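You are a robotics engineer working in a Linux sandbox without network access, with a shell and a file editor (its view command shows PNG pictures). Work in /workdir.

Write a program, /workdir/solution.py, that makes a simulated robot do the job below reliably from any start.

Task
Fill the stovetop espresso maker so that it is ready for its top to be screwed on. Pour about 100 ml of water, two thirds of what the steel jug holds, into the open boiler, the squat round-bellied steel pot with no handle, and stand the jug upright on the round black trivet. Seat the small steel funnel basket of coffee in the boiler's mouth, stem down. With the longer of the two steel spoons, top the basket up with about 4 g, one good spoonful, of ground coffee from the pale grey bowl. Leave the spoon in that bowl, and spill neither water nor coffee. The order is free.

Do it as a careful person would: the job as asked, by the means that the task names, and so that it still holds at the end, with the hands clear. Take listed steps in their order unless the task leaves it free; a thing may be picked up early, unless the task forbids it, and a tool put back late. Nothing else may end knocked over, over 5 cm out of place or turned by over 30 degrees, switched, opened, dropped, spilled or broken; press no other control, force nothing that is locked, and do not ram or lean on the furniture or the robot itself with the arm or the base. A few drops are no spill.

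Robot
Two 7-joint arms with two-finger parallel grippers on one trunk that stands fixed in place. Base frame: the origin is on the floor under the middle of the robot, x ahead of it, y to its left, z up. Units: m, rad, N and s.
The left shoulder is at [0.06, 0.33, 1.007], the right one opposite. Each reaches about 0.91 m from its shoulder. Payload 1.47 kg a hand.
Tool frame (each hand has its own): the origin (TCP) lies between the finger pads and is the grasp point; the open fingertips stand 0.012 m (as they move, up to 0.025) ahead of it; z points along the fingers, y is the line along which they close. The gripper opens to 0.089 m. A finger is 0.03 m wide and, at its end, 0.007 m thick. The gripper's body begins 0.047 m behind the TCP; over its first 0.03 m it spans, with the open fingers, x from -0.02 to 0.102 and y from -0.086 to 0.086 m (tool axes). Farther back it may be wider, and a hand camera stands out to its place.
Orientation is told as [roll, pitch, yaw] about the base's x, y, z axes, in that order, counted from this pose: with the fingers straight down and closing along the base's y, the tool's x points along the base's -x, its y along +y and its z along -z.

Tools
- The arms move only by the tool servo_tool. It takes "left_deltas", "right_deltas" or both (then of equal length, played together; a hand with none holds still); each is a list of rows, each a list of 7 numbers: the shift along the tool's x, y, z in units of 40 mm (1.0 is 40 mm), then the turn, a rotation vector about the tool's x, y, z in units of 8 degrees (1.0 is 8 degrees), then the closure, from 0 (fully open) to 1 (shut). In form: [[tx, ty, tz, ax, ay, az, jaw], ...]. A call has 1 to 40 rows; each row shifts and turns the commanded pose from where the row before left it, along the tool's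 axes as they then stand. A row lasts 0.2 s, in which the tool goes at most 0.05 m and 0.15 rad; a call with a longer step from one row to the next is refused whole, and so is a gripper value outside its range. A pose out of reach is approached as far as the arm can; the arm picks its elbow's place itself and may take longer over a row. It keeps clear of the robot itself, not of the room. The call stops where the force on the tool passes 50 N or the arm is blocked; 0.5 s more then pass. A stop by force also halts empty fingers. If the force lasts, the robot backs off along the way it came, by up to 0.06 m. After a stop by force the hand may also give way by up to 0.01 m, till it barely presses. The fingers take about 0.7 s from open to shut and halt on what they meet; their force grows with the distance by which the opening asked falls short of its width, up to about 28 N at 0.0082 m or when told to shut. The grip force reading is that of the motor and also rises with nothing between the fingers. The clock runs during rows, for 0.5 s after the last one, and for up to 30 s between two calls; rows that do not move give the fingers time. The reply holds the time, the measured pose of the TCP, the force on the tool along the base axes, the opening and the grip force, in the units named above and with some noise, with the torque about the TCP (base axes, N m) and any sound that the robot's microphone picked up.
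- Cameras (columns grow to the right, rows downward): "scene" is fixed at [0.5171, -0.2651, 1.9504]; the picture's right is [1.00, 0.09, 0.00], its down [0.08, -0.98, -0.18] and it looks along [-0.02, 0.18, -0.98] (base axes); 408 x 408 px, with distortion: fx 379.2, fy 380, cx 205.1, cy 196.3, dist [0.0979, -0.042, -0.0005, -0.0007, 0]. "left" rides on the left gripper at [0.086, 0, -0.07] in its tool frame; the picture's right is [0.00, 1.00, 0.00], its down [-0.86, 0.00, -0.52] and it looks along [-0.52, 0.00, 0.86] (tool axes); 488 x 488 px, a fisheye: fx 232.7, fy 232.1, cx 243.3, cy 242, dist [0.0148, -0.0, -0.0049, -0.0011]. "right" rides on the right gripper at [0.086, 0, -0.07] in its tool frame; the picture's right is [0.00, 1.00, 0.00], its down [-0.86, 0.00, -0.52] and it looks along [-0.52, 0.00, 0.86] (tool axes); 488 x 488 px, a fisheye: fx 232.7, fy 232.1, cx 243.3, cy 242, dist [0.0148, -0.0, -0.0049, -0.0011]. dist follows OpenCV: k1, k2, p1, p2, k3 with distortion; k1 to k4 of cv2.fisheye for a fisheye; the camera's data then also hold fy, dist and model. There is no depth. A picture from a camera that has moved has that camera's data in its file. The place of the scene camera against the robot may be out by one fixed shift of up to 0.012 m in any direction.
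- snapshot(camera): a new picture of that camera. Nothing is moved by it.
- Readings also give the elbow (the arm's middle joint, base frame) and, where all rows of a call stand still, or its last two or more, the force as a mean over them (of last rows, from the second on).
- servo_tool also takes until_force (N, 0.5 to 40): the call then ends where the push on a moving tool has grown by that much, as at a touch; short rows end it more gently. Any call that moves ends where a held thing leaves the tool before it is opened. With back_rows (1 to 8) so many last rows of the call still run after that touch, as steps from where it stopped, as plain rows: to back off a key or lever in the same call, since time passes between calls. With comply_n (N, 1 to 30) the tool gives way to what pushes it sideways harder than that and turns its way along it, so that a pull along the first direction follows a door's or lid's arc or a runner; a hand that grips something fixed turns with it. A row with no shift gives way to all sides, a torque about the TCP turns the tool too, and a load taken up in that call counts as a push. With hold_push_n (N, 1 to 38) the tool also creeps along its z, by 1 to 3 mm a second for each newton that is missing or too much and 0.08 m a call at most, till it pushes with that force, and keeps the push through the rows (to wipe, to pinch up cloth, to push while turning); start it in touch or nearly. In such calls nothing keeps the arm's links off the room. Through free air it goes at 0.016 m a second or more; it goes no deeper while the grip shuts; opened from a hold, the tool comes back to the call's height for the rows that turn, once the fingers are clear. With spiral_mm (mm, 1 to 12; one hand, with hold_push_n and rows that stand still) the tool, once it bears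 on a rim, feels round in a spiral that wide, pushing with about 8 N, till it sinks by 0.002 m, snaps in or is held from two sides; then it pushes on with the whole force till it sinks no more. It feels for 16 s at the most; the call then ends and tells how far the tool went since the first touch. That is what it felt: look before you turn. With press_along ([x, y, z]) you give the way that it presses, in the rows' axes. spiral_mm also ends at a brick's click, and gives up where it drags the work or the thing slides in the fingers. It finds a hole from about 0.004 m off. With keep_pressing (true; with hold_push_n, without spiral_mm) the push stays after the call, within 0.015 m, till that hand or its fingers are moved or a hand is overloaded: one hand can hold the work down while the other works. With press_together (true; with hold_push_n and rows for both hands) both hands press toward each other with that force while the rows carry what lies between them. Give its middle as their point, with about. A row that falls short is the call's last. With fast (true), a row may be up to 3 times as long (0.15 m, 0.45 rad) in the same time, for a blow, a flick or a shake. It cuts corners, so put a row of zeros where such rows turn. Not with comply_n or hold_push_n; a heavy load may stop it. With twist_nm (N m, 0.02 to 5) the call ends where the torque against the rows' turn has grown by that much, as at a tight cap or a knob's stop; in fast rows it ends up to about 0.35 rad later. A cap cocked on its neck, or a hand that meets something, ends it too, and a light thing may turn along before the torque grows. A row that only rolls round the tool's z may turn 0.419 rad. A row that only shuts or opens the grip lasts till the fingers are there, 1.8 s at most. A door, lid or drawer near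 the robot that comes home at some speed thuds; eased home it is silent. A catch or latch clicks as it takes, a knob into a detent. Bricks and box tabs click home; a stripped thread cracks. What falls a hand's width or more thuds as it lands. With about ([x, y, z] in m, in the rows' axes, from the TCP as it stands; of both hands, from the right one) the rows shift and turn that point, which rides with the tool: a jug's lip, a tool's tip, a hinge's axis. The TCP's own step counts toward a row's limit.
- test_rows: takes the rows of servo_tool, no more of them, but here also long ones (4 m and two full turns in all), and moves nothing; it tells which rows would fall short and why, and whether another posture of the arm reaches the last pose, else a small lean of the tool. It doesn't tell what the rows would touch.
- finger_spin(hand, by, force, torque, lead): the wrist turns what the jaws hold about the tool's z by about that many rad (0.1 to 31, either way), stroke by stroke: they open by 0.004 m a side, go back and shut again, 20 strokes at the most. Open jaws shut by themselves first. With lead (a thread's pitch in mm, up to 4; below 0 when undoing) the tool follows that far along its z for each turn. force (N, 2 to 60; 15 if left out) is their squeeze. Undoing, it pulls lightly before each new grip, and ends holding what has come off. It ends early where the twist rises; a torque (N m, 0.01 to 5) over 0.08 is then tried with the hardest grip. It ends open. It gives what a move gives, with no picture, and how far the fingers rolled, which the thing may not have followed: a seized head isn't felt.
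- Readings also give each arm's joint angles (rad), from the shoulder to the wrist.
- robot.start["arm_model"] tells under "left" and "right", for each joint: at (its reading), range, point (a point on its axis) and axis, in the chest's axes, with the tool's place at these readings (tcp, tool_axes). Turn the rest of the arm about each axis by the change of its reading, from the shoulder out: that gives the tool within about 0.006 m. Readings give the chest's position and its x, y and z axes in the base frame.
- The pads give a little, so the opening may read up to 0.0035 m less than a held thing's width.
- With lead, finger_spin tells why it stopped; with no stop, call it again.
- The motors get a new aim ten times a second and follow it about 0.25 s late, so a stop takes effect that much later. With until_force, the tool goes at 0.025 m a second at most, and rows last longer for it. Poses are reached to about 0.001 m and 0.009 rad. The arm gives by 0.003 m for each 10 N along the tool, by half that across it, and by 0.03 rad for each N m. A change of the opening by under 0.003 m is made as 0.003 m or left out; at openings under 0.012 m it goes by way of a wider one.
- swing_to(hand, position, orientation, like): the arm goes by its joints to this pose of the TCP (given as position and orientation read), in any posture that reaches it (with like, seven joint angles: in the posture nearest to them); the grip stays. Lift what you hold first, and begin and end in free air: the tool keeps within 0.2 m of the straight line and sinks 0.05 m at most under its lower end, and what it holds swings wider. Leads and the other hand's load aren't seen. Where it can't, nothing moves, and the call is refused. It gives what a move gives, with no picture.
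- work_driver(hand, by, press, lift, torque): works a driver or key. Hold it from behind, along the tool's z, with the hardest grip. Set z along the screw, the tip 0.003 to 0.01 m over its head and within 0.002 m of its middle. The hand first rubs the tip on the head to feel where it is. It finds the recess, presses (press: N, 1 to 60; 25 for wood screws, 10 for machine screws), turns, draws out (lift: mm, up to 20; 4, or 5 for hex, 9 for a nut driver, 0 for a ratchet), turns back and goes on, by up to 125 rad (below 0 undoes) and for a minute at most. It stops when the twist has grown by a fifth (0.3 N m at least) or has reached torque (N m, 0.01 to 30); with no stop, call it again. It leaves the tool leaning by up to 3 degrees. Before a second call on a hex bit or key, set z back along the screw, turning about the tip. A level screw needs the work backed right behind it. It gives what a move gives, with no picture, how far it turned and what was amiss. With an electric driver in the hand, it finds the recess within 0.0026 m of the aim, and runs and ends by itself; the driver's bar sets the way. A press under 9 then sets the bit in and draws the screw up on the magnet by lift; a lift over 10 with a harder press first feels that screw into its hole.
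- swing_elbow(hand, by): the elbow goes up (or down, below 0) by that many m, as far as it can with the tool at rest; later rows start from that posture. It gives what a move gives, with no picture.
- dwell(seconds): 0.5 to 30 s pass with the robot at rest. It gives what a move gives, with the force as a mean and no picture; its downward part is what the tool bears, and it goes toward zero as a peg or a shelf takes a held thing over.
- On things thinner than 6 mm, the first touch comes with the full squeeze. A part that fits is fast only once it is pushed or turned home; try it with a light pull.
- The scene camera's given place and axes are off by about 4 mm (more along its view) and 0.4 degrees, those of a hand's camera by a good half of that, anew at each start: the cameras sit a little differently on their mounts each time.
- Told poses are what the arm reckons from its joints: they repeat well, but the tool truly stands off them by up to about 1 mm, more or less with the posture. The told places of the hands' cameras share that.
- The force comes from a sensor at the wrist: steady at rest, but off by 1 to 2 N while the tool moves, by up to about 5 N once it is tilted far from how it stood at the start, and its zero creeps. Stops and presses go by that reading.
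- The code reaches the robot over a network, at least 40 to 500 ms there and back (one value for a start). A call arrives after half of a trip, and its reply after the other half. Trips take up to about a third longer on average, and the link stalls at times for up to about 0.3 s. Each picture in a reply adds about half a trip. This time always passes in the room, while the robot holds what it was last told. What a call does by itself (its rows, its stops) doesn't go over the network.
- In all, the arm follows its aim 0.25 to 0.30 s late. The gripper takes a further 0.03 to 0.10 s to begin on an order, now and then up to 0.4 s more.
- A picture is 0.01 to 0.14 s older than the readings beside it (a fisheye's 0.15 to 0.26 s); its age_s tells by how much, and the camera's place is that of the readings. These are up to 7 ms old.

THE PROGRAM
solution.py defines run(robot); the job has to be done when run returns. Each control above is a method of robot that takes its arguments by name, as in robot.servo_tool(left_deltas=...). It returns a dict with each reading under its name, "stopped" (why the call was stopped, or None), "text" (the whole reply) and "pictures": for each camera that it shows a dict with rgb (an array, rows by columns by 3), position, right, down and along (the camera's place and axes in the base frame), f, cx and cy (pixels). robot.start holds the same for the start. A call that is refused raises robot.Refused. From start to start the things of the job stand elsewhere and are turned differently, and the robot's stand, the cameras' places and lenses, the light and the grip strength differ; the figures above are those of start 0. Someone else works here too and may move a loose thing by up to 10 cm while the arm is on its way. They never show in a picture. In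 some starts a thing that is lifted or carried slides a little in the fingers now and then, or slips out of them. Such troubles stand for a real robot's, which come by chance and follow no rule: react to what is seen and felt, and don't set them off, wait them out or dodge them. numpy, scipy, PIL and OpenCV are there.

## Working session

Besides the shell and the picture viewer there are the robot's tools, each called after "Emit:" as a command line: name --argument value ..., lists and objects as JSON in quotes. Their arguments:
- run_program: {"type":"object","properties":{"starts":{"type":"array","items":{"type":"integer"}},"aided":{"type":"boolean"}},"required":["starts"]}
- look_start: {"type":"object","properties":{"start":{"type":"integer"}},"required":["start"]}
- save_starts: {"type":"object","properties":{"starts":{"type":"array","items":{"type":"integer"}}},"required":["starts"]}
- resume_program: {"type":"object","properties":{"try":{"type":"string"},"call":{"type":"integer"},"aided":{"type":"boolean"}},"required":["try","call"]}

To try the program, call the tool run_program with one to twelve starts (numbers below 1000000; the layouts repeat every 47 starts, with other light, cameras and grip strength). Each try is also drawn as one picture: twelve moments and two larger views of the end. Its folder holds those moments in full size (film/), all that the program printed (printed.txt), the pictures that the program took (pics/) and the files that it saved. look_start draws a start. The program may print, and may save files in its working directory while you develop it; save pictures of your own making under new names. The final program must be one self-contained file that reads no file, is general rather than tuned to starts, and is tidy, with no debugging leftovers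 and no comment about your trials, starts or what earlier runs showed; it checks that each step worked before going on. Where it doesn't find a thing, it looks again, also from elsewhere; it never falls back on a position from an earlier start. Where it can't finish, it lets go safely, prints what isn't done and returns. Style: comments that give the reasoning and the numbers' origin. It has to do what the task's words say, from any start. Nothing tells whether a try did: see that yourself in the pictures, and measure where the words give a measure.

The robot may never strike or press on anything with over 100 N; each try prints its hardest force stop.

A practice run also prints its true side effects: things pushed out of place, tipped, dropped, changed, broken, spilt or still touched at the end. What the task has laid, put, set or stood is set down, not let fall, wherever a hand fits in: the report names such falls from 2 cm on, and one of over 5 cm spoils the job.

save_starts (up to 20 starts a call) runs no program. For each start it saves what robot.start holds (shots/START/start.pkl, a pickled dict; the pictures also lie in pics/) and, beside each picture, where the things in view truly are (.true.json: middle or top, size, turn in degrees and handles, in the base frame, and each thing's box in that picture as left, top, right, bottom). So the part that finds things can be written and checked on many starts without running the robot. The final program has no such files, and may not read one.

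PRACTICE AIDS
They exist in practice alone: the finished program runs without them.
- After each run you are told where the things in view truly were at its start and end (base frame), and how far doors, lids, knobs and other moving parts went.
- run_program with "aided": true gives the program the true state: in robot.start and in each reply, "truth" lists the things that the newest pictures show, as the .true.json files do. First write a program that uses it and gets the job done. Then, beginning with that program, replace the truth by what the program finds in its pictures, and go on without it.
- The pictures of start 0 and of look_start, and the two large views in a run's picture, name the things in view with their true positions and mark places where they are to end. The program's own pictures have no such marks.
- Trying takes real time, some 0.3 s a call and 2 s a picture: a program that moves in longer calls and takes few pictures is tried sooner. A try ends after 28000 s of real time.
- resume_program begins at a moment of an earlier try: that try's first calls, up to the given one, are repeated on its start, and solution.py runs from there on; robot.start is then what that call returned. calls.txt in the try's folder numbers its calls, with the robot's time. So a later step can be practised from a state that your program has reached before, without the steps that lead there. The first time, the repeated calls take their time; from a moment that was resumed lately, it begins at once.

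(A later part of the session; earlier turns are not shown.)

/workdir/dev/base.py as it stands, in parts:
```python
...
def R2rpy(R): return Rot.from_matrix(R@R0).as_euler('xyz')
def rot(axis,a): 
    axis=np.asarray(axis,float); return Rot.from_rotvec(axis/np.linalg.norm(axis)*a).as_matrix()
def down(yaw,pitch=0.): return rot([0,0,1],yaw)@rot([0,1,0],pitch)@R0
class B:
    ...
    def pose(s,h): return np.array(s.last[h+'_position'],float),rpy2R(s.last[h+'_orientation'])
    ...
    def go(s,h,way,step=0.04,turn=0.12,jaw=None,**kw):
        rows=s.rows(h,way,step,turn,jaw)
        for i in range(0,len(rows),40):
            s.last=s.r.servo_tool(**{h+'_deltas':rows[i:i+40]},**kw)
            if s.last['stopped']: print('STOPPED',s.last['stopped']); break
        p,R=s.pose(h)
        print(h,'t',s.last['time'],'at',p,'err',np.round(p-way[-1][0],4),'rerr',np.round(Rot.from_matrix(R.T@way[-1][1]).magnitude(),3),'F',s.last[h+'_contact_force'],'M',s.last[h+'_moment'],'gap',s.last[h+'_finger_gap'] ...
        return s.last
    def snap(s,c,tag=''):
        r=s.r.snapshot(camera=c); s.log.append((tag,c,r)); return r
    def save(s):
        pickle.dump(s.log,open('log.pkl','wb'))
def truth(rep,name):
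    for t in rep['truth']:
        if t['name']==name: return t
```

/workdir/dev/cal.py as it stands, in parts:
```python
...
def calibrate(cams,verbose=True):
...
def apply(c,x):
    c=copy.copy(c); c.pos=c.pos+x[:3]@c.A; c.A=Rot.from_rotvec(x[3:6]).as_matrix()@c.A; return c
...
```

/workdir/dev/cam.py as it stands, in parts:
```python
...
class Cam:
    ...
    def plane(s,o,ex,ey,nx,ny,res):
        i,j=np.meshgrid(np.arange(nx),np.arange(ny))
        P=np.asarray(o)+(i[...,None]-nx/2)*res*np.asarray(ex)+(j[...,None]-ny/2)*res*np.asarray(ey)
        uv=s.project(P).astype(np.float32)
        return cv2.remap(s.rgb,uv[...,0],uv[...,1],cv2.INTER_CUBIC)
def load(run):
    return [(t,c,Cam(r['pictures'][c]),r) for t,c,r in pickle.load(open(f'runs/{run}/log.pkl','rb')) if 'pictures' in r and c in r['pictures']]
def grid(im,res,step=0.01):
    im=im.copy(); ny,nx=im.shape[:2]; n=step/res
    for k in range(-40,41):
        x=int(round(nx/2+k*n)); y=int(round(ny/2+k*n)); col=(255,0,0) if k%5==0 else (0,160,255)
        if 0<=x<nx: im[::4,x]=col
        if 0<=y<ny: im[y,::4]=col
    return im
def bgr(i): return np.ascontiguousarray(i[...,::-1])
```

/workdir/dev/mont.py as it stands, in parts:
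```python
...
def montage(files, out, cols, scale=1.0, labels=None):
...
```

View /workdir/tmp/m1.png

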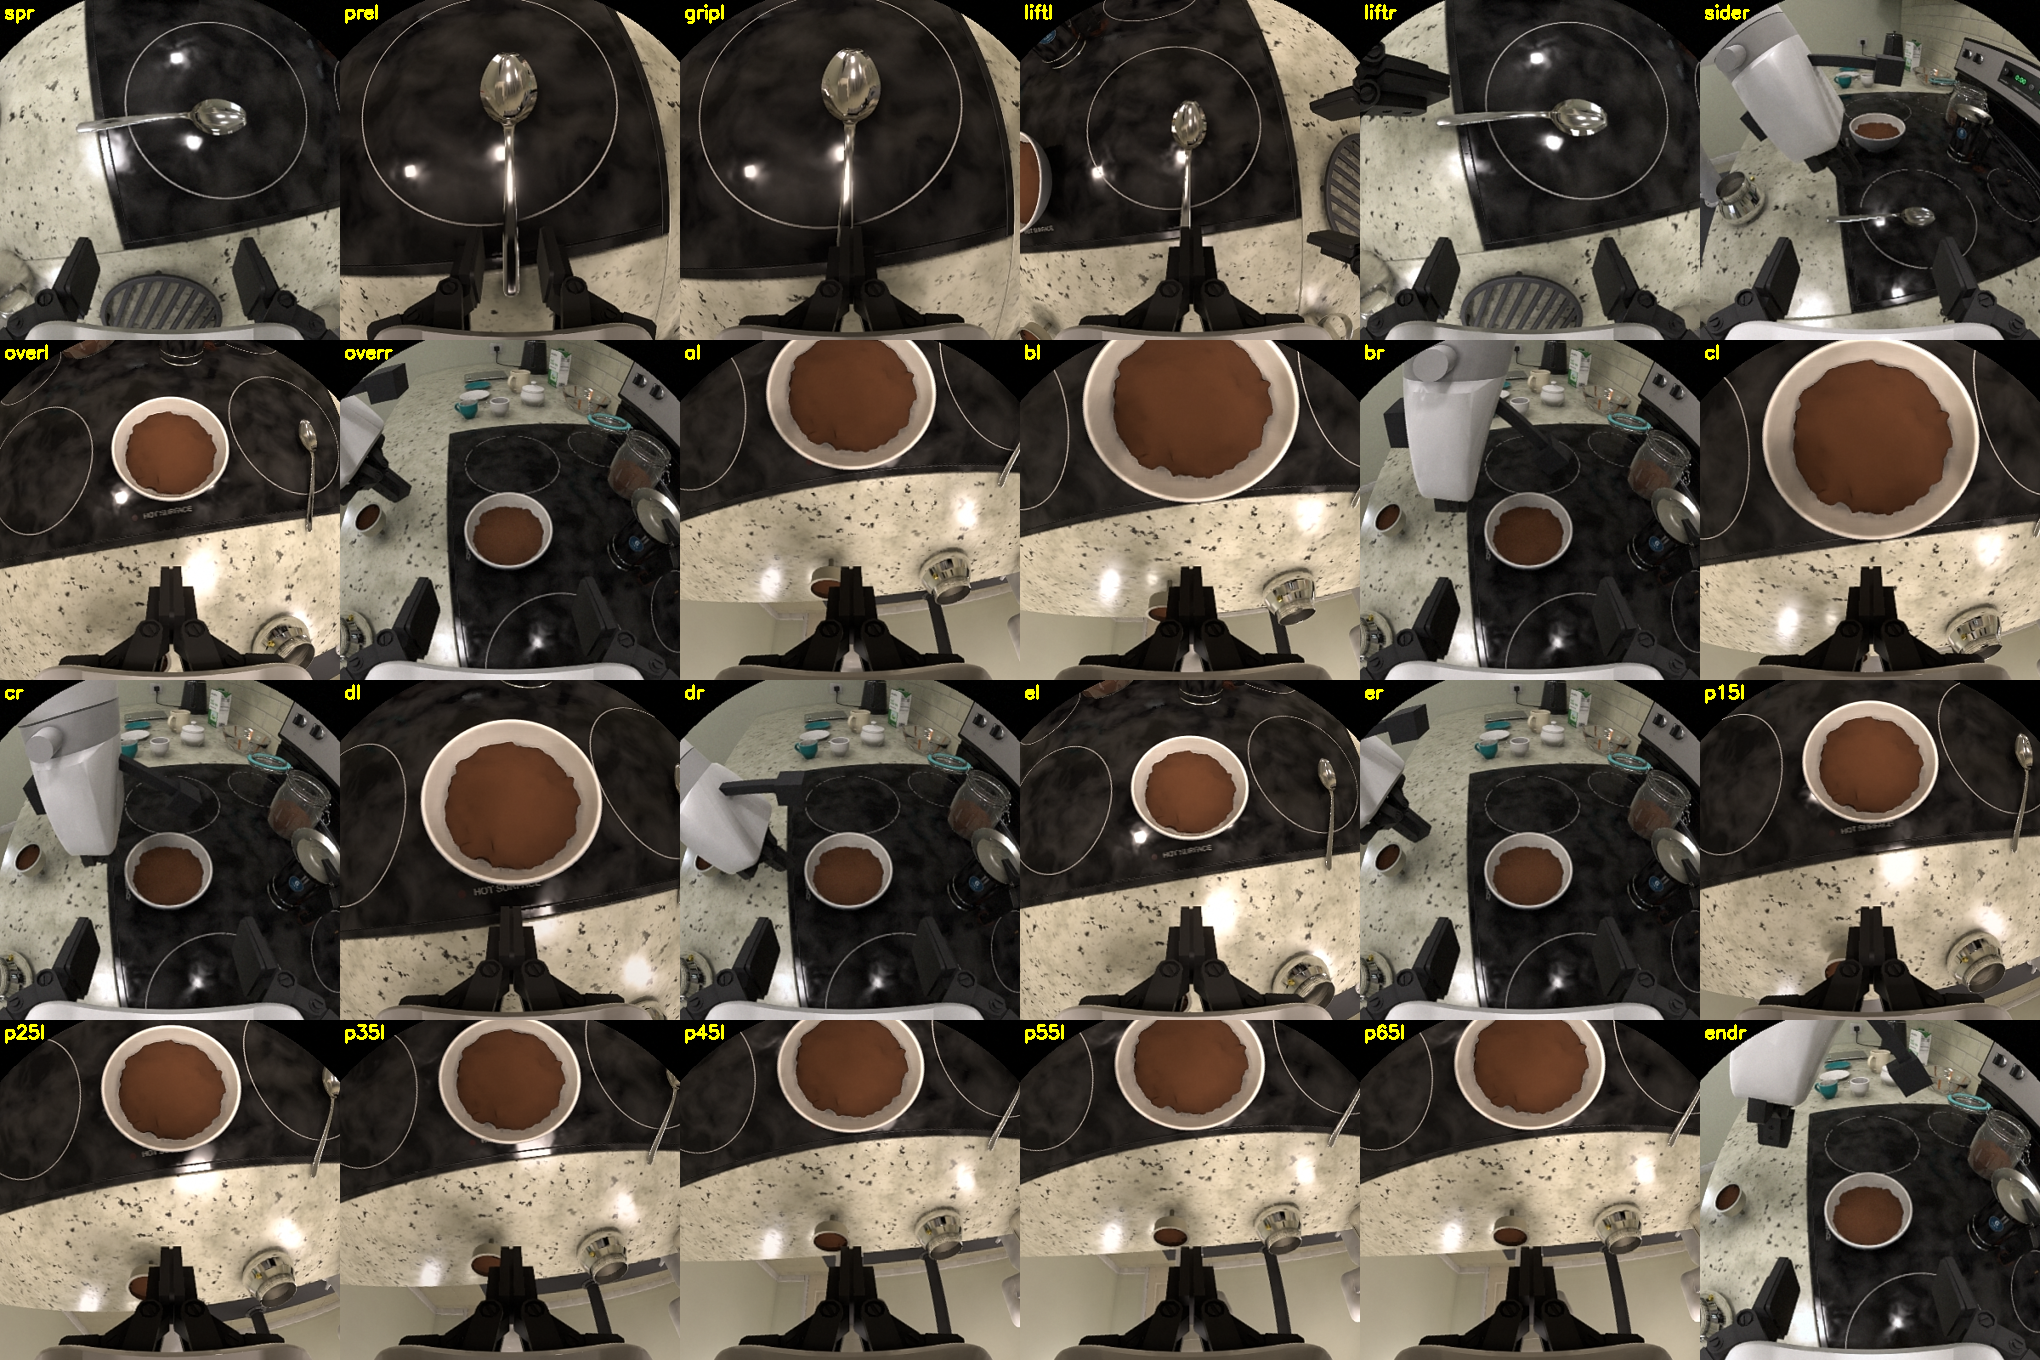

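```bash
cd /workdir; cat > dev/e5.py <<'E'
def run(robot):
    b=B(robot); st=robot.start; pi=np.pi; Z=np.array([0,0,1.]); rad=np.radians
    T={t['name']:t for t in st['truth']}
    sp=np.array(T['spoon']['centre']); bowl=np.array(T['cereal bowl']['centre']); bas=np.array(T['coffee funnel basket']['centre'])
    sy=rad(T['spoon']['yaw']); d=np.array([np.cos(sy),np.sin(sy),0]); n=np.cross(Z,d)
    def sn(h,tag):
        r=b.snap(h,tag); r['pose']=b.pose('left'); 
        t=truth(r,'spoon'); print('   ',tag,t and (t['centre'],t['yaw'],t['tilt'],t['foot_top_z']))
    for p,y,t in [([0.42,-0.15,1.15],-0.8,0),([0.42,-0.15,1.12],-1.8,0.3),([0.42,-0.15,1.15],-pi+0.3,0),([0.42,-0.15,1.11],-pi+0.3,0.5)]:
        b.go('right',[(p,down(y,t))]); sn('right','cal')
    y=sy+pi/2
    b.go('right',[([0.45,-0.15,1.15],down(-1.5)),(sp-n*0.05+Z*0.15,down(y-2*pi+pi,0.0))])
    b.go('right',[(sp-n*0.05+Z*0.15,down(-1.0,0.0)),(sp-n*0.05+Z*0.15,down(0.0,0.0))]); 
    r=robot.swing_to(hand='right',position=list(sp-n*0.05+Z*0.15),orientation=list(R2rpy(down(y,-0.6)))); b.last=r; print(r['right_joint angles'])
    b.go('right',[(sp-n*0.01+Z*0.045,down(y,-0.75))],step=0.02); sn('right','side')
    b.go('right',[(sp-n*0.01+Z*0.045+0.04*d,down(y,-0.75))],step=0.02); sn('right','side')
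    b.go('right',[(sp-n*0.01+Z*0.045-0.04*d,down(y,-0.75))],step=0.02); sn('right','side')
    b.go('right',[(sp-n*0.01+Z*0.045,down(y,-0.75)),(sp-n*0.07+Z*0.045,down(y,-0.75))],step=0.02); sn('right','side')
    beta=rad(25)
    G=down(sy+pi,beta)
    g=sp-0.02*d; g[2]=0.912
    tcp=g-0.02*G[:,2]; tcp[2]=0.912+0.025*np.cos(beta)+0.015*np.sin(beta)
    b.go('left',[([0.4,0.2,1.2],down(1.5)),(tcp+Z*0.15,G),(tcp+Z*0.01,G)],jaw=0.7); sn('left','pre')
    r=b.go('left',[(tcp-Z*0.01,G)],step=0.002,until_force=3)
    p,_=b.pose('left'); print('touch',p-tcp); sn('right','touch')
    b.go('left',[(p+Z*0.0005,G)],jaw=1.0); sn('left','grip'); sn('right','grip')
    p,R=b.pose('left')
    b.go('left',[(p+Z*0.02,G)],step=0.02); sn('left','lift'); sn('right','lift')
    b.save()
E
cat dev/base.py dev/e5.py > solution.py
```

```text
(no output)
```

Emit:
run_program --starts '[16]' --aided true

```text
start 16: the program ran to its end; ended at 44 s after 29 calls; force stops 0; side effects: coffee spoon is still touched; picture: runs/008_start16/film.png
truly, at the start (base frame, m): steel milk jug middle [0.345, -0.155, 0.965], turned -12.0 degrees; espresso maker boiler middle [0.336, 0.097, 0.944], turned -179.0 degrees; trivet top [0.562, -0.252, 0.928], turned -122.0 degrees; coffee funnel basket middle [0.395, 0.309, 0.941], turned -65.0 degrees; moka pot top [0.336, 0.097, 0.914], turned -179.0 degrees; spoon middle [0.609, 0.014, 0.921], turned -8.0 degrees; cereal bowl middle [0.646, 0.235, 0.942], turned 112.0 degrees
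truly, at the end (base frame, m): steel milk jug middle [0.345, -0.155, 0.965], turned -12.0 degrees; espresso maker boiler middle [0.336, 0.097, 0.944], turned -179.0 degrees; coffee funnel basket middle [0.395, 0.309, 0.941], turned -65.0 degrees; moka pot top [0.336, 0.097, 0.914], turned -179.0 degrees; spoon middle [0.608, 0.014, 0.942], turned -8.0 degrees; cereal bowl middle [0.646, 0.235, 0.942], turned 112.0 degrees; trivet middle [0.562, -0.252, 0.919], turned -122.0 degrees; espresso maker top middle [0.86, 0.171, 0.972], turned -90.0 degrees; espresso maker lid middle [0.86, 0.172, 1.029], turned to -0.0 degrees (shut 0.0, open 108.0); sponge middle [0.61, -0.48, 0.926]; milk pan middle [0.86, -0.47, 0.959], turned -80.0 degrees
truly, parts that move: cloth cupboard drawer slides from 0 (shut) to 475 (open) mm: 0 at the start, 0 to 0 on the way, 0 at the end; espresso maker lid turns from 0 (shut) to 108 (open) degrees: -0 at the start, -0 to -0 on the way, -0 at the end
[0.0003 0.0002 0.0002] rerr 0.004 F [-0.4, -0.1, -0.2] M [0.01, -0.06, 0.0] gap 0.0888 0.1 q [0.422, 0.564, 0.131, 0.97, -0.068, 1.606, -2.611]
[0.578, 0.253, -0.295, 1.585, 0.688, 1.127, 1.763]
right t 25.5 at [0.6076 0.0042 0.9661] err [-0.      0.0001  0.0001] rerr 0.009 F [-2.0, 0.1, 1.6] M [-0.16, -0.2, -0.21] gap 0.0888 0.1 q [0.599, 0.37, -0.255, 1.754, 1.016, 0.89, 1.48]
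    side ([0.609, 0.014, 0.921], -8.0, 0, [0.912, 0.93])
right t 27.1 at [ 0.6474 -0.0011  0.9662] err [0.0002 0.0004 0.0002] rerr 0.003 F [-2.2, 0.2, 1.5] M [-0.17, -0.23, -0.24] gap 0.0888 0.0 q [0.539, 0.49, -0.255, 1.58, 1.012, 0.965, 1.482]
    side ([0.609, 0.014, 0.921], -8.0, 0, [0.912, 0.93])
right t 29.0 at [0.5674 0.0096 0.9651] err [-0.0006 -0.0001 -0.0009] rerr 0.005 F [-2.3, -0.2, 1.4] M [-0.1, -0.23, -0.24] gap 0.0888 0.1 q [0.628, 0.257, -0.222, 1.911, 1.026, 0.813, 1.456]
    side ([0.609, 0.014, 0.921], -8.0, 0, [0.912, 0.93])
right t 31.3 at [ 0.5987 -0.0548  0.9667] err [-0.0006  0.0005  0.0007] rerr 0.009 F [-2.0, 0.2, 1.3] M [-0.14, -0.2, -0.21] gap 0.0888 0.1 q [0.517, 0.284, -0.265, 1.857, 0.99, 0.941, 1.391]
    side ([0.609, 0.014, 0.921], -8.0, 0, [0.912, 0.93])
left t 38.2 at [0.5812 0.0172 0.9521] err [ 0.0004 -0.0008  0.0011] rerr 0.004 F [1.1, -1.4, 2.2] M [0.21, 0.3, 0.07] gap 0.0268 0.1 q [0.571, 0.229, 0.01, 1.946, -0.333, 0.59, 0.684]
    pre ([0.609, 0.014, 0.921], -8.0, 0, [0.912, 0.93])
STOPPED stopped in row 7 (left hand): the force on the tool changed by as much as was asked (hand on the other arm); the commanded pose now lies on the row's line, as far along as the tool got
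left t 40.5 at [0.5811 0.0182 0.9435] err [0.0003 0.0002 0.0125] rerr 0.011 F [1.2, -0.9, 2.9] M [0.17, 0.32, 0.07] gap 0.0268 0.0 q [0.565, 0.236, 0.01, 1.963, -0.332, 0.562, 0.684]
touch [0.00027547 0.0002402  0.00250303]
    touch ([0.609, 0.014, 0.921], -8.0, 0, [0.912, 0.93])
left t 41.5 at [0.5809 0.0177 0.944 ] err [-0.0002 -0.0005  0.    ] rerr 0.011 F [1.1, -1.3, 2.2] M [0.2, 0.32, 0.07] gap 0.0096 27.4 q [0.574, 0.243, 0.007, 1.946, -0.349, 0.59, 0.695]
    grip ([0.609, 0.014, 0.921], -8.0, 1, [0.912, 0.931])
    grip ([0.609, 0.014, 0.922], -8.0, 1, [0.912, 0.931])
left t 43.1 at [0.581  0.0178 0.9645] err [0.0001 0.0001 0.0005] rerr 0.003 F [1.1, -1.5, 1.7] M [0.24, 0.33, 0.08] gap 0.0096 28.1 q [0.565, 0.213, 0.017, 1.927, -0.316, 0.628, 0.661]
    lift ([0.609, 0.014, 0.942], -8.0, 1, [0.932, 0.951])
    lift ([0.608, 0.014, 0.942], -8.0, 1, [0.932, 0.951])
```

```bash
cd /workdir; R=$(ls runs | tail -1); cat > dev/v4.py <<E
import sys; sys.path.insert(0,'dev')
from cal import *
L=load('$R'); x=calibrate([l[2] for l in L[:4]])
res=0.00025; Z=np.array([0,0,1.])
a=np.radians(-8); h=np.array([np.cos(a),np.sin(a),0]); n=np.array([-np.sin(a),np.cos(a),0])
sp=np.array([0.609,0.014,0.922])
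ims=[grid(apply(l[2],x).plane(sp,h,-Z,900,240,res),res) for l in L[4:] if l[1]=='right']
print([l[2].pos for l in L[4:] if l[1]=='right'])
montage([bgr(i) for i in ims],'tmp/m1.png',2)
E
python3 dev/v4.py
```

```text
pairs 6 n 1138 before 2.965308235340136 after 0.6002026283389976 x mm/mrad [ 2.1969  2.202  -2.8049 -1.5005 -4.7696 -1.9203  5.5889]
[array([ 0.5911, -0.1058,  0.9599]), array([ 0.6322, -0.1114,  0.9589]), array([ 0.5523, -0.1005,  0.9581]), array([ 0.5841, -0.1655,  0.9611]), array([ 0.5845, -0.166 ,  0.9604]), array([ 0.5844, -0.166 ,  0.9601]), array([ 0.5844, -0.1659,  0.9602])]
```

View /workdir/tmp/m1.png

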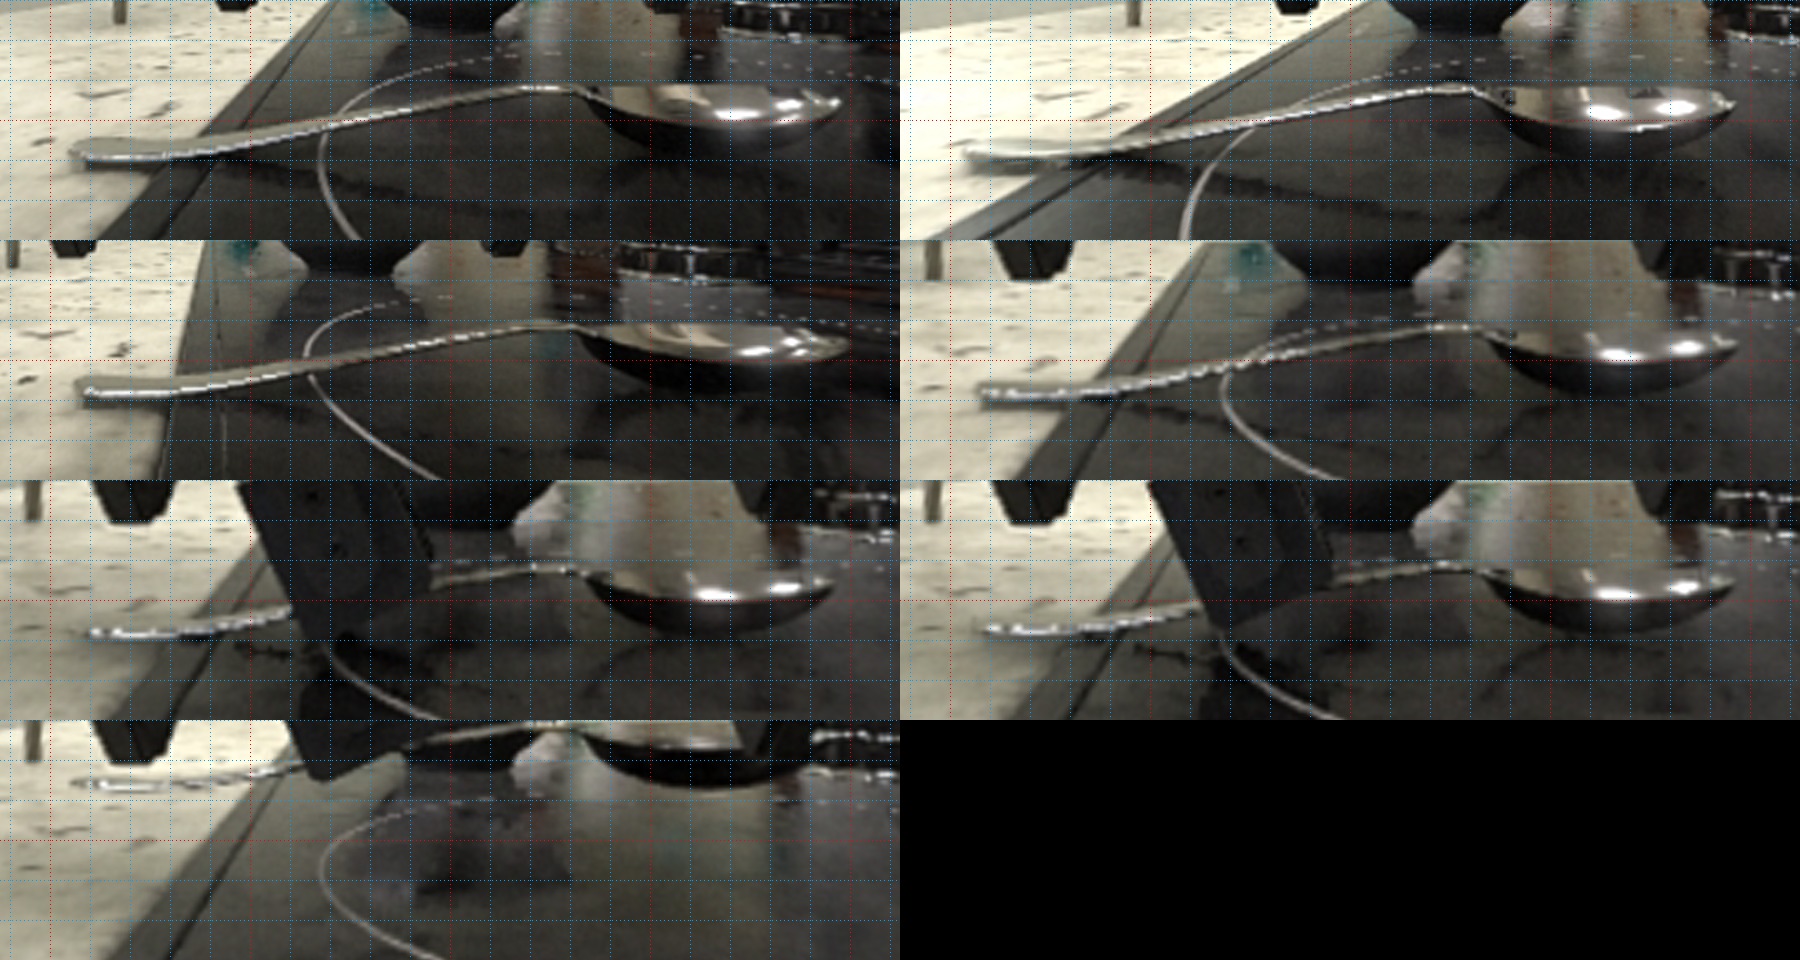

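```bash
cd /workdir; cat > dev/e6.py <<'E'
def run(robot):
    b=B(robot); st=robot.start; pi=np.pi; Z=np.array([0,0,1.]); rad=np.radians
    T={t['name']:t for t in st['truth']}
    sp=np.array(T['spoon']['centre']); bowl=np.array(T['cereal bowl']['centre']); bas=np.array(T['coffee funnel basket']['centre'])
    sy=rad(T['spoon']['yaw']); d=np.array([np.cos(sy),np.sin(sy),0])
    def sn(h,tag):
        r=b.snap(h,tag); r['pose']=b.pose('left'); 
        t=truth(r,'spoon'); print('   ',tag,t and (t['centre'],t['yaw'],t['tilt'],t['foot_top_z']))
    def W(): print('   W',robot.dwell(seconds=1.5)['left_mean force'])
    beta=rad(30)
    G=down(sy+pi,beta)
    corner=sp-0.035*d; corner[2]=0.9135
    tcp=corner-G@np.array([-0.015,0,0.025])
    b.go('left',[([0.4,0.2,1.2],down(1.5)),(tcp+Z*0.15,G),(tcp+Z*0.01,G)],jaw=0.7); sn('left','pre')
    r=b.go('left',[(tcp-Z*0.01,G)],step=0.002,until_force=3)
    p,_=b.pose('left'); print('touch',p-tcp)
    b.go('left',[(p+Z*0.0007,G)],jaw=1.0); sn('left','grip')
    p,R=b.pose('left')
    b.go('left',[(p+Z*0.10,G)],step=0.02); sn('left','lift')
    head=sp+0.065*d; head[2]=0.926
    hl=R.T@(head-p); print('head in tool',hl)
    az=rad(-9); e=np.array([np.cos(az),np.sin(az),0])
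    def at(x,z,pitch,roll=0,az=az):
        e=np.array([np.cos(az),np.sin(az),0])
        Q=rot(e,rad(roll))@down(az+pi,beta-rad(pitch)); c=np.array([bowl[0],bowl[1],z])+x*e
        return (c-Q@hl,Q)
    b.go('left',[at(0,1.03,0)]); sn('left','over'); W()
    b.go('right',[([0.45,-0.2,1.2],down(-0.8)),([0.6,-0.05,1.12],down(rad(-100),1.0)),([0.62,0.06,1.10],down(rad(-100),1.0))]); sn('right','over')
    def scoop():
        b.go('left',[at(-0.02,0.99,40)],step=0.02)
        b.go('left',[at(-0.012,0.955,40)],step=0.005); sn('left','b'); sn('right','b')
        b.go('left',[at(0.010,0.947,28)],step=0.005); sn('left','c'); sn('right','c')
        b.go('left',[at(0.018,0.96,14),at(0.016,0.985,0)],step=0.005,turn=0.05); sn('left','d')
        b.go('left',[at(0,1.03,0)],step=0.01); sn('left','e'); sn('right','e'); W()
    scoop()
    for pch in (15,25,33,41,49,57):
        b.go('left',[at(-0.02,1.00,pch)],step=0.01,turn=0.05); sn('left','p%d'%pch)
    sn('right','end')
    scoop()
    for rl in (15,25,35,45,55,65):
        b.go('left',[at(0,1.01,0,rl)],step=0.01,turn=0.05); sn('left','r%d'%rl)
    b.go('left',[at(0,1.03,0)],step=0.01); sn('left','e'); sn('right','e'); W()
    b.save()
E
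cat dev/base.py dev/e6.py > solution.py
```

```text
(no output)
```

Emit:
run_program --starts '[16]' --aided true

```text
start 16: the program ran to its end; ended at 76 s after 67 calls; force stops 0; side effects: coffee spoon is still touched; picture: runs/009_start16/film.png
truly, at the start (base frame, m): steel milk jug middle [0.345, -0.155, 0.965], turned -12.0 degrees; espresso maker boiler middle [0.336, 0.097, 0.944], turned -179.0 degrees; trivet top [0.562, -0.252, 0.928], turned -122.0 degrees; coffee funnel basket middle [0.395, 0.309, 0.941], turned -65.0 degrees; moka pot top [0.336, 0.097, 0.914], turned -179.0 degrees; spoon middle [0.609, 0.014, 0.921], turned -8.0 degrees; cereal bowl middle [0.646, 0.235, 0.942], turned 112.0 degrees
truly, at the end (base frame, m): steel milk jug middle [0.345, -0.155, 0.965], turned -12.0 degrees; espresso maker boiler middle [0.336, 0.097, 0.944], turned -179.0 degrees; trivet top [0.562, -0.252, 0.928], turned -122.0 degrees; coffee funnel basket middle [0.395, 0.309, 0.941], turned -65.0 degrees; moka pot top [0.336, 0.097, 0.914], turned -179.0 degrees; spoon middle [0.582, 0.245, 1.025], turned -9.0 degrees; cereal bowl middle [0.646, 0.235, 0.942], turned 112.0 degrees; espresso maker lid middle [0.86, 0.172, 1.029], turned to -0.0 degrees (shut 0.0, open 108.0); espresso maker top middle [0.86, 0.171, 0.972], turned -90.0 degrees; trivet middle [0.562, -0.252, 0.919], turned -122.0 degrees; swing-top jar lid middle [0.923, 0.454, 1.019], turned to 192.0 degrees (shut 0.0, open 192.0); swing-top coffee jar middle [0.959, 0.347, 0.977], turned -71.0 degrees; swing-top jar clasp middle [0.981, 0.281, 1.005], turned to 33.0 degrees (shut 0.0, open 75.0)
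truly, parts that move: espresso maker lid turns from 0 (shut) to 108 (open) degrees: -0 at the start, -0 to -0 on the way, -0 at the end; swing-top jar lid turns from 0 (shut) to 192 (open) degrees: 192 at the start, 192 to 192 on the way, 192 at the end; swing-top jar clasp turns from 0 (shut) to 75 (open) degrees: 33 at the start, 33 to 33 on the way, 33 at the end
3, 0.134, -0.288, 1.777, 0.04, 1.206, -0.023]
    c ([0.596, 0.242, 0.973], -9.0, 28, [0.921, 1.025])
    c ([0.596, 0.242, 0.973], -9.0, 28, [0.921, 1.025])
left t 56.0 at [0.5642 0.2476 0.9996] err [ 0.001   0.     -0.0002] rerr 0.003 F [1.5, -1.5, 2.3] M [0.25, 0.45, 0.1] gap 0.01 27.8 q [0.421, -0.199, -0.255, 2.361, -0.117, 0.454, 0.093]
    d ([0.599, 0.242, 0.98], -9.0, 2, [0.97, 0.99])
left t 57.9 at [0.547  0.2507 1.0448] err [-0.0004  0.0006 -0.    ] rerr 0.003 F [1.4, -1.6, 2.0] M [0.25, 0.4, 0.1] gap 0.01 28.0 q [0.407, -0.309, -0.23, 2.327, -0.136, 0.599, 0.105]
    e ([0.582, 0.245, 1.025], -9.0, 2, [1.015, 1.035])
    e ([0.582, 0.245, 1.025], -9.0, 2, [1.015, 1.035])
   W [1.31, -1.58, 2.12]
left t 62.4 at [0.5473 0.2458 1.0239] err [ 0.0005 -0.0005 -0.0003] rerr 0.009 F [1.5, -1.3, 3.0] M [0.1, 0.51, 0.13] gap 0.01 27.7 q [0.29, -0.269, -0.047, 2.353, -0.513, 0.59, 0.374]
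    r15 ([0.582, 0.245, 1.005], -9.0, 16, [0.99, 1.02])
left t 64.1 at [0.5468 0.2452 1.0234] err [0.0004 0.0013 0.0002] rerr 0.005 F [2.0, -1.7, 2.6] M [0.06, 0.52, 0.21] gap 0.01 27.8 q [0.251, -0.239, 0.058, 2.321, -0.726, 0.695, 0.518]
    r25 ([0.582, 0.248, 1.005], -9.0, 27, [0.988, 1.022])
left t 65.8 at [0.5457 0.241  1.0225] err [-0.0003 -0.0008  0.0007] rerr 0.007 F [2.4, -1.5, 2.9] M [-0.06, 0.58, 0.27] gap 0.01 28.0 q [0.239, -0.208, 0.15, 2.306, -0.929, 0.805, 0.658]
    r35 ([0.582, 0.247, 1.007], -9.0, 37, [0.986, 1.027])
left t 67.5 at [0.5453 0.2397 1.0196] err [-0.0004 -0.0002 -0.0005] rerr 0.007 F [2.4, -1.4, 3.3] M [-0.18, 0.58, 0.31] gap 0.01 28.3 q [0.248, -0.148, 0.223, 2.278, -1.075, 0.955, 0.738]
    r45 ([0.582, 0.248, 1.006], -9.0, 47, [0.985, 1.026])
left t 69.2 at [0.5462 0.2378 1.0179] err [ 0.0007 -0.0005 -0.0002] rerr 0.009 F [2.4, -1.5, 3.7] M [-0.28, 0.59, 0.35] gap 0.01 27.7 q [0.265, -0.089, 0.278, 2.264, -1.208, 1.091, 0.801]
    r55 ([0.583, 0.249, 1.007], -9.0, 56, [0.985, 1.029])
left t 70.9 at [0.5446 0.2369 1.0155] err [-0.0007 -0.0002 -0.0003] rerr 0.004 F [2.6, -1.7, 3.8] M [-0.36, 0.57, 0.42] gap 0.01 28.3 q [0.295, -0.012, 0.325, 2.26, -1.332, 1.26, 0.848]
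    r65 ([0.582, 0.249, 1.008], -9.0, 67, [0.986, 1.03])
left t 73.8 at [0.5478 0.2507 1.045 ] err [0.0004 0.0006 0.0002] rerr 0.001 F [1.2, -1.5, 2.2] M [0.24, 0.38, 0.09] gap 0.01 27.8 q [0.377, -0.307, -0.202, 2.328, -0.117, 0.592, 0.091]
    e ([0.582, 0.245, 1.025], -9.0, 2, [1.015, 1.035])
    e ([0.582, 0.245, 1.025], -9.0, 2, [1.015, 1.035])
   W [1.16, -1.59, 2.18]
```

```bash
cd /workdir; R=$(ls runs | tail -1); cut -c1-250 runs/$R/printed.txt | sed 's/ M \[.* gap / gap /; s/ q .*//' | head -32;  python3 -c "
import sys; sys.path.insert(0,'dev')
from cam import *; from mont import *
L=load('$R')
montage([bgr(l[2].rgb[20:280,114:374]) if l[1]=='left' else bgr(l[2].rgb[100:360,84:344]) for l in L],'tmp/m1.png',7,1.1,[l[0]+l[1][0] for l in L])
"
```

```text
left t 6.8 at [0.5746 0.019  0.9527] err [-0.0002  0.0002  0.    ] rerr 0.007 F [1.4, -1.5, 2.8] gap 0.0268 0.1
    pre ([0.609, 0.014, 0.921], -8.0, 0, [0.912, 0.93])
STOPPED stopped in row 8 (left hand): the force on the tool changed by as much as was asked; the commanded pose now lies on the row's line, as far along as the tool got
left t 9.4 at [0.5745 0.0187 0.941 ] err [-0.0003 -0.0001  0.0083] rerr 0.005 F [1.4, -1.7, 3.2] gap 0.0268 0.0
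touch [-0.00032623 -0.00010281 -0.00165064]
left t 10.3 at [0.5746 0.0188 0.9412] err [ 0.0001  0.0001 -0.0005] rerr 0.007 F [1.3, -1.6, 3.0] gap 0.0104 27.8
    grip ([0.609, 0.013, 0.921], -8.0, 0, [0.912, 0.93])
left t 12.4 at [0.574  0.0184 1.0414] err [-0.0006 -0.0004  0.0002] rerr 0.002 F [1.3, -1.7, 2.3] gap 0.0104 27.6
    lift ([0.609, 0.013, 1.021], -8.0, 0, [1.012, 1.03])
head in tool [ 0.07899763 -0.0005441   0.06274426]
left t 14.4 at [0.5474 0.2496 1.0448] err [ 0.     -0.0005 -0.    ] rerr 0.005 F [1.0, -2.5, 1.9] gap 0.0104 27.4
    over ([0.582, 0.245, 1.025], -9.0, 0, [1.016, 1.034])
   W [1.18, -1.69, 2.21]
right t 22.7 at [0.6201 0.0589 1.1009] err [ 0.0001 -0.0011  0.0009] rerr 0.004 F [-2.7, 0.2, 1.6] gap 0.0888 0.0
    over ([0.582, 0.244, 1.025], -9.0, 1, [1.016, 1.034])
left t 24.8 at [0.5605 0.2487 1.067 ] err [0.0004 0.0006 0.0015] rerr 0.004 F [-0.3, 0.4, -1.1] gap 0.01 27.8
left t 27.1 at [0.5674 0.2472 1.0299] err [-0.0006  0.0004 -0.0006] rerr 0.004 F [-0.3, 0.6, 0.0] gap 0.01 28.2
    b ([0.581, 0.245, 0.992], -9.0, 39, [0.925, 1.059])
    b ([0.581, 0.245, 0.992], -9.0, 39, [0.925, 1.059])
left t 29.2 at [0.5753 0.245  1.0071] err [-0.0004 -0.0006  0.0002] rerr 0.003 F [0.0, -0.1, 0.4] gap 0.01 28.2
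    c ([0.597, 0.242, 0.973], -9.0, 27, [0.922, 1.024])
    c ([0.597, 0.242, 0.973], -9.0, 27, [0.922, 1.024])
left t 32.3 at [0.5636 0.2475 0.9995] err [ 0.0004 -0.0001 -0.0003] rerr 0.001 F [1.3, -1.5, 2.3] gap 0.01 28.0
    d ([0.598, 0.242, 0.98], -9.0, 1, [0.97, 0.99])
left t 34.2 at [0.5476 0.2507 1.0449] err [0.0002 0.0006 0.0001] rerr 0.001 F [1.3, -1.7, 2.3] gap 0.01 27.7
    e ([0.582, 0.245, 1.025], -9.0, 1, [1.015, 1.035])
    e ([0.582, 0.245, 1.025], -9.0, 1, [1.015, 1.035])
   W [1.36, -1.61, 2.16]
left t 38.6 at [0.5346 0.2513 1.0408] err [-0.0002 -0.0008  0.0006] rerr 0.004 F [0.8, -0.8, 0.8] gap 0.01 27.7
    p15 ([0.563, 0.247, 1.013], -9.0, 14, [0.98, 1.045])
left t 40.3 at [0.5426 0.2511 1.0542] err [-0.0004  0.0003 -0.0014] rerr 0.008 F [0.3, -0.2, -0.1] gap 0.01 27.7
    p25 ([0.566, 0.248, 1.022], -9.0, 25, [0.974, 1.07])
```

View /workdir/tmp/m1.png

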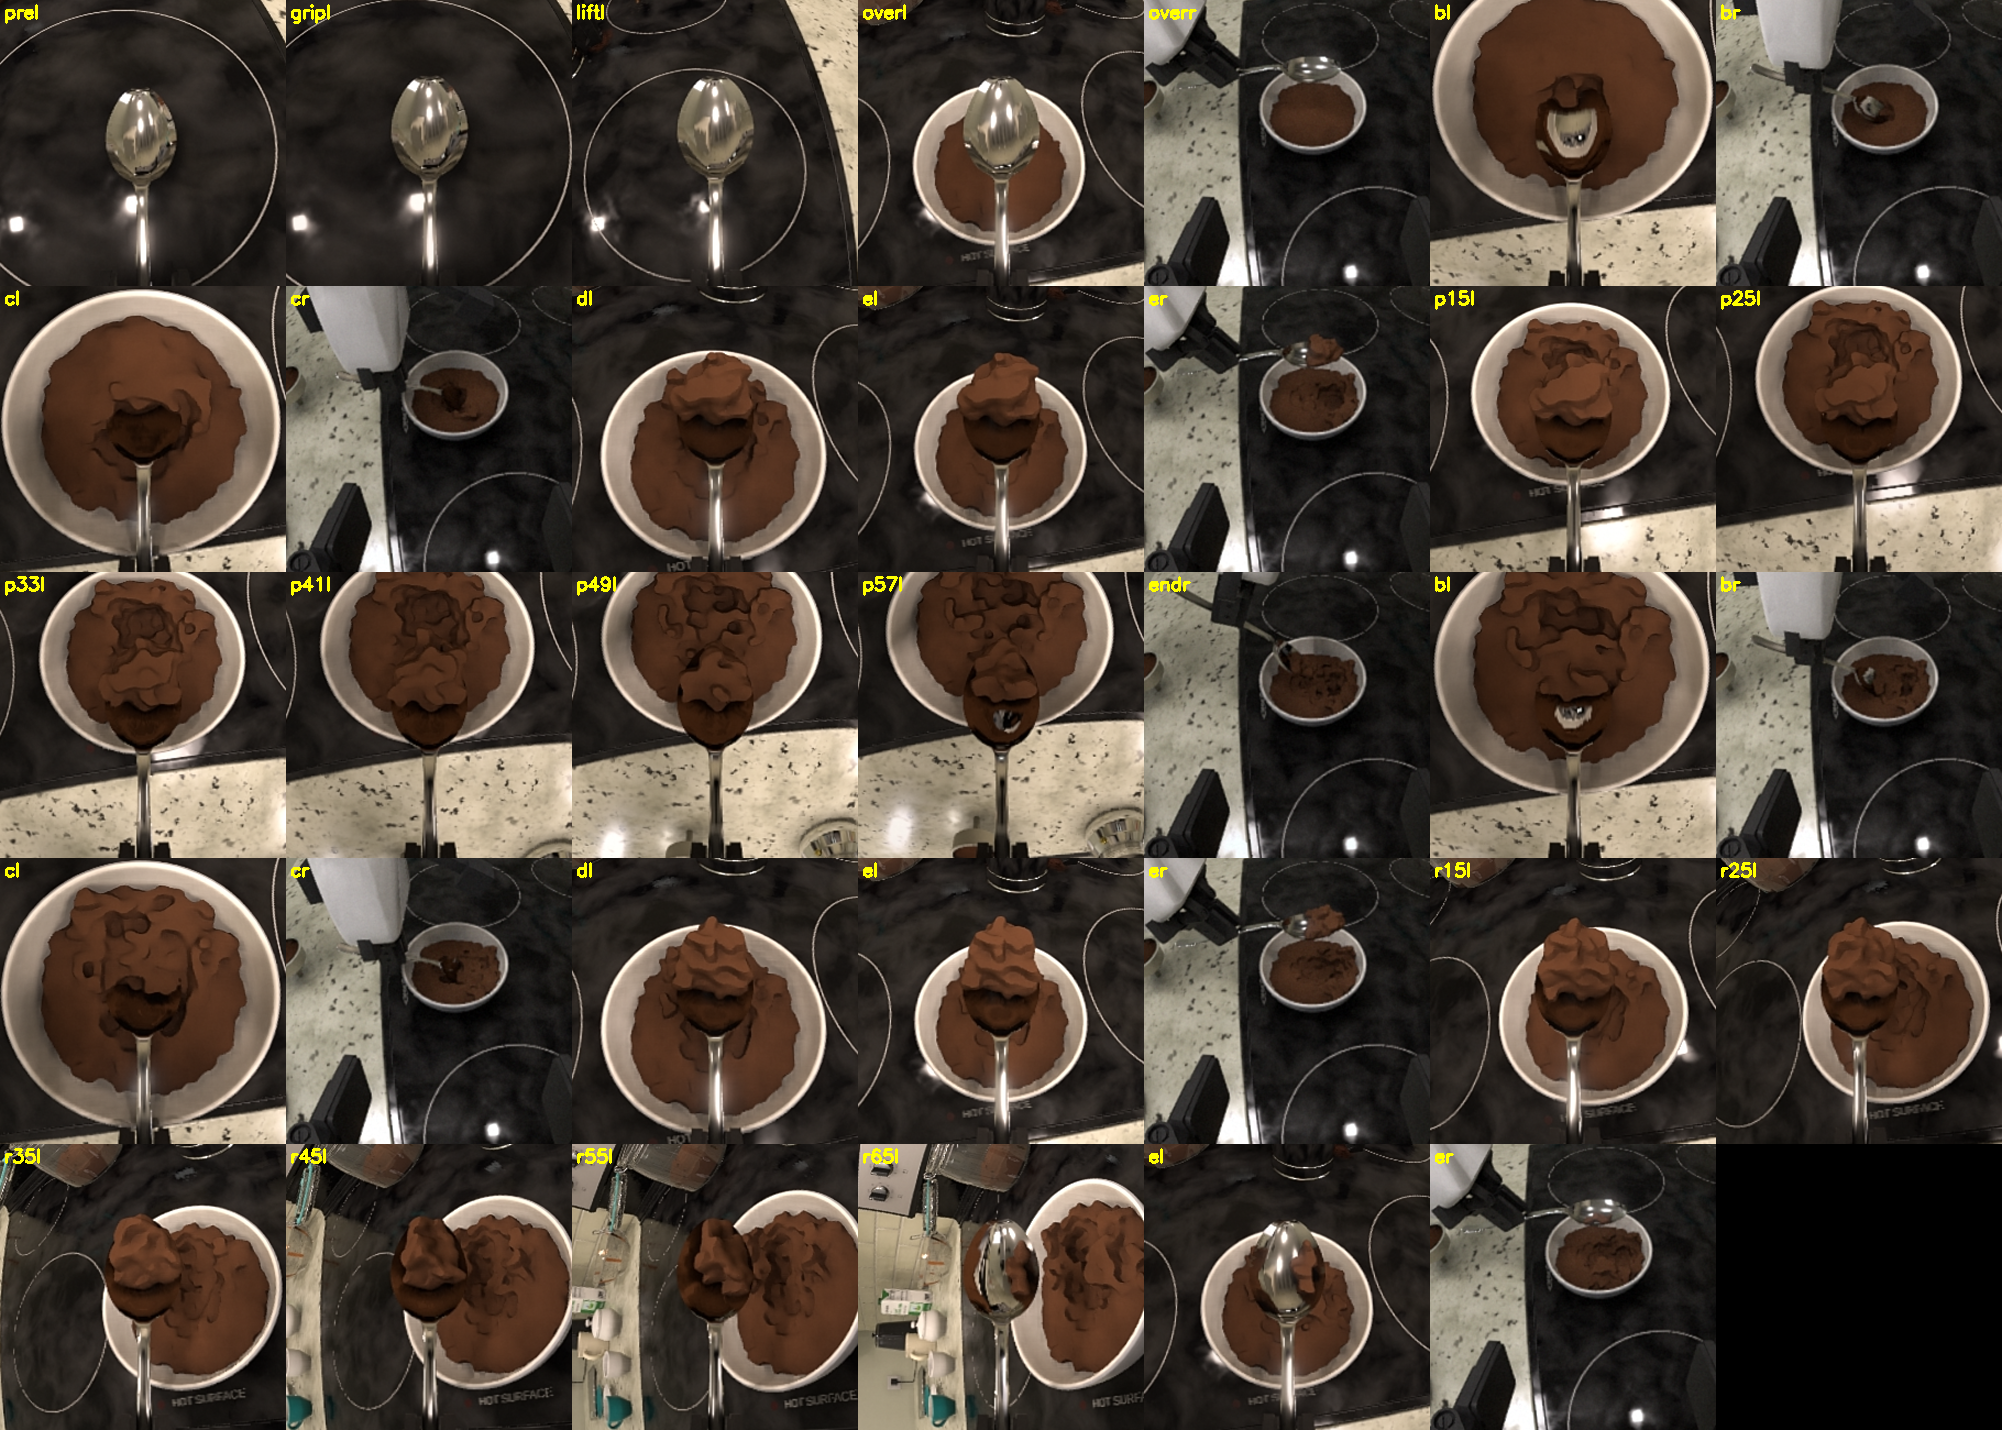

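```bash
cd /workdir; cat > dev/e7.py <<'E'
def run(robot):
    b=B(robot); st=robot.start; pi=np.pi; Z=np.array([0,0,1.]); rad=np.radians
    T={t['name']:t for t in st['truth']}
    jug=np.array(T['steel milk jug']['centre']); boi=np.array(T['moka pot']['top']); bas=np.array(T['coffee funnel basket']['centre']); tr=np.array(T['trivet'].get('top',T['trivet'].get('centre')))
    jy=rad(T['steel milk jug']['yaw']); h=np.array([np.cos(jy),np.sin(jy),0]); ax=jug-0.019*h; ax[2]=0.91
    def sn(hd,tag,name='steel milk jug'):
        r=b.snap(hd,tag); r['pose']=b.pose('right'); r['lpose']=b.pose('left')
        t=truth(r,name); print('   ',tag,t and (t['centre'],t['yaw'],t['tilt'],t['foot_top_z']))
    def W(hd='right'):
        robot.dwell(seconds=0.5); r=robot.dwell(seconds=1.0); print('   W',r['time'],r[hd+'_mean force'],r[hd+'_moment'])
    G=down(jy+pi); tcp=ax+0.069*h+Z*0.082
    b.go('left',[([0.3,0.4,1.25],down(0.8)),([0.36,0.28,1.12],down(rad(100),0.9))])
    b.go('right',[([0.35,-0.2,1.2],down(-1.5)),(tcp+Z*0.08,G)],jaw=0.45); sn('right','pre')
    b.go('right',[(tcp,G)],step=0.02); W(); sn('right','open')
    b.go('right',[(tcp,G)],jaw=1.0); sn('right','grip')
    b.go('right',[(tcp+Z*0.02,G)],step=0.01); W(); sn('right','lift')
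    tip=G.T@(ax-0.0445*h+Z*0.11-tcp)
    az=rad(215); s=np.array([np.cos(az),np.sin(az),0])
    def at(phi,back=0.0,up=0.0):
        Q=down(az,rad(phi)); c=np.array([boi[0],boi[1],0.978+0.008+0.029/np.tan(rad(max(phi,45)))+up])-(0.005+back)*s
        return (c-Q@tip,Q)
    b.go('right',[(tcp+Z*0.09,G),at(20,0.04,0.06),at(45,0.0,0.005)],step=0.02,turn=0.06); W(); sn('left','ref'); sn('right','ref')
    for phi in (56,60,63,66,69,72,75,78):
        b.go('right',[at(phi-6)],step=0.01,turn=0.04)
        b.go('right',[at(phi)],step=0.01,turn=0.015); sn('left','f%d'%phi); W(); W()
        b.go('right',[at(45,0.0,0.005)],step=0.01,turn=0.06); W()
    sn('left','ref')
    b.go('right',[at(20,0.04,0.06),(np.array([tr[0],tr[1],0.928+0.082+0.05])+0.069*h,G)],step=0.03,turn=0.08); sn('right','triv'); W()
    b.go('right',[(np.array([tr[0],tr[1],0.928+0.082+0.01])+0.069*h,G)],step=0.02)
    b.go('right',[(np.array([tr[0],tr[1],0.928+0.082-0.01])+0.069*h,G)],step=0.002,until_force=3); sn('right','set')
    p,R=b.pose('right'); b.go('right',[(p,R)],jaw=0.45); b.go('right',[(p+Z*0.08,R)]); sn('right','left')
    # basket
    G=down(pi); top=np.array([bas[0],bas[1],0.972])
    b.go('left',[([0.36,0.3,1.15],G),(top+Z*0.07,G)]); sn('left','bpre','coffee funnel basket')
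    b.go('left',[(top+Z*0.012,G)],step=0.02); sn('left','bopen','coffee funnel basket')
    for j in (0.2,0.24,0.28,0.32,0.36): b.go('left',[(top+Z*0.012,G)],jaw=j)
    sn('left','bgrip','coffee funnel basket')
    b.go('left',[(top+Z*0.10,G)],step=0.02); sn('left','blift','coffee funnel basket');W('left')
    m=np.array([boi[0],boi[1],0.978])
    b.go('left',[(m+Z*0.10+[-0.07,0,0],G)],step=0.02); sn('left','bover','coffee funnel basket')
    b.go('left',[(m+Z*0.10,G),(m+Z*0.05,G)],step=0.02); sn('left','bover','coffee funnel basket')
    b.go('left',[(m+Z*0.01,G)],step=0.004,until_force=2); sn('left','bin','coffee funnel basket')
    p,R=b.pose('left'); b.go('left',[(p,R)],jaw=0.1); b.go('left',[(p+Z*0.08,R)],step=0.02); sn('left','bend','coffee funnel basket')
    b.save()
E
cat dev/base.py dev/e7.py > solution.py
```

```text
(no output)
```

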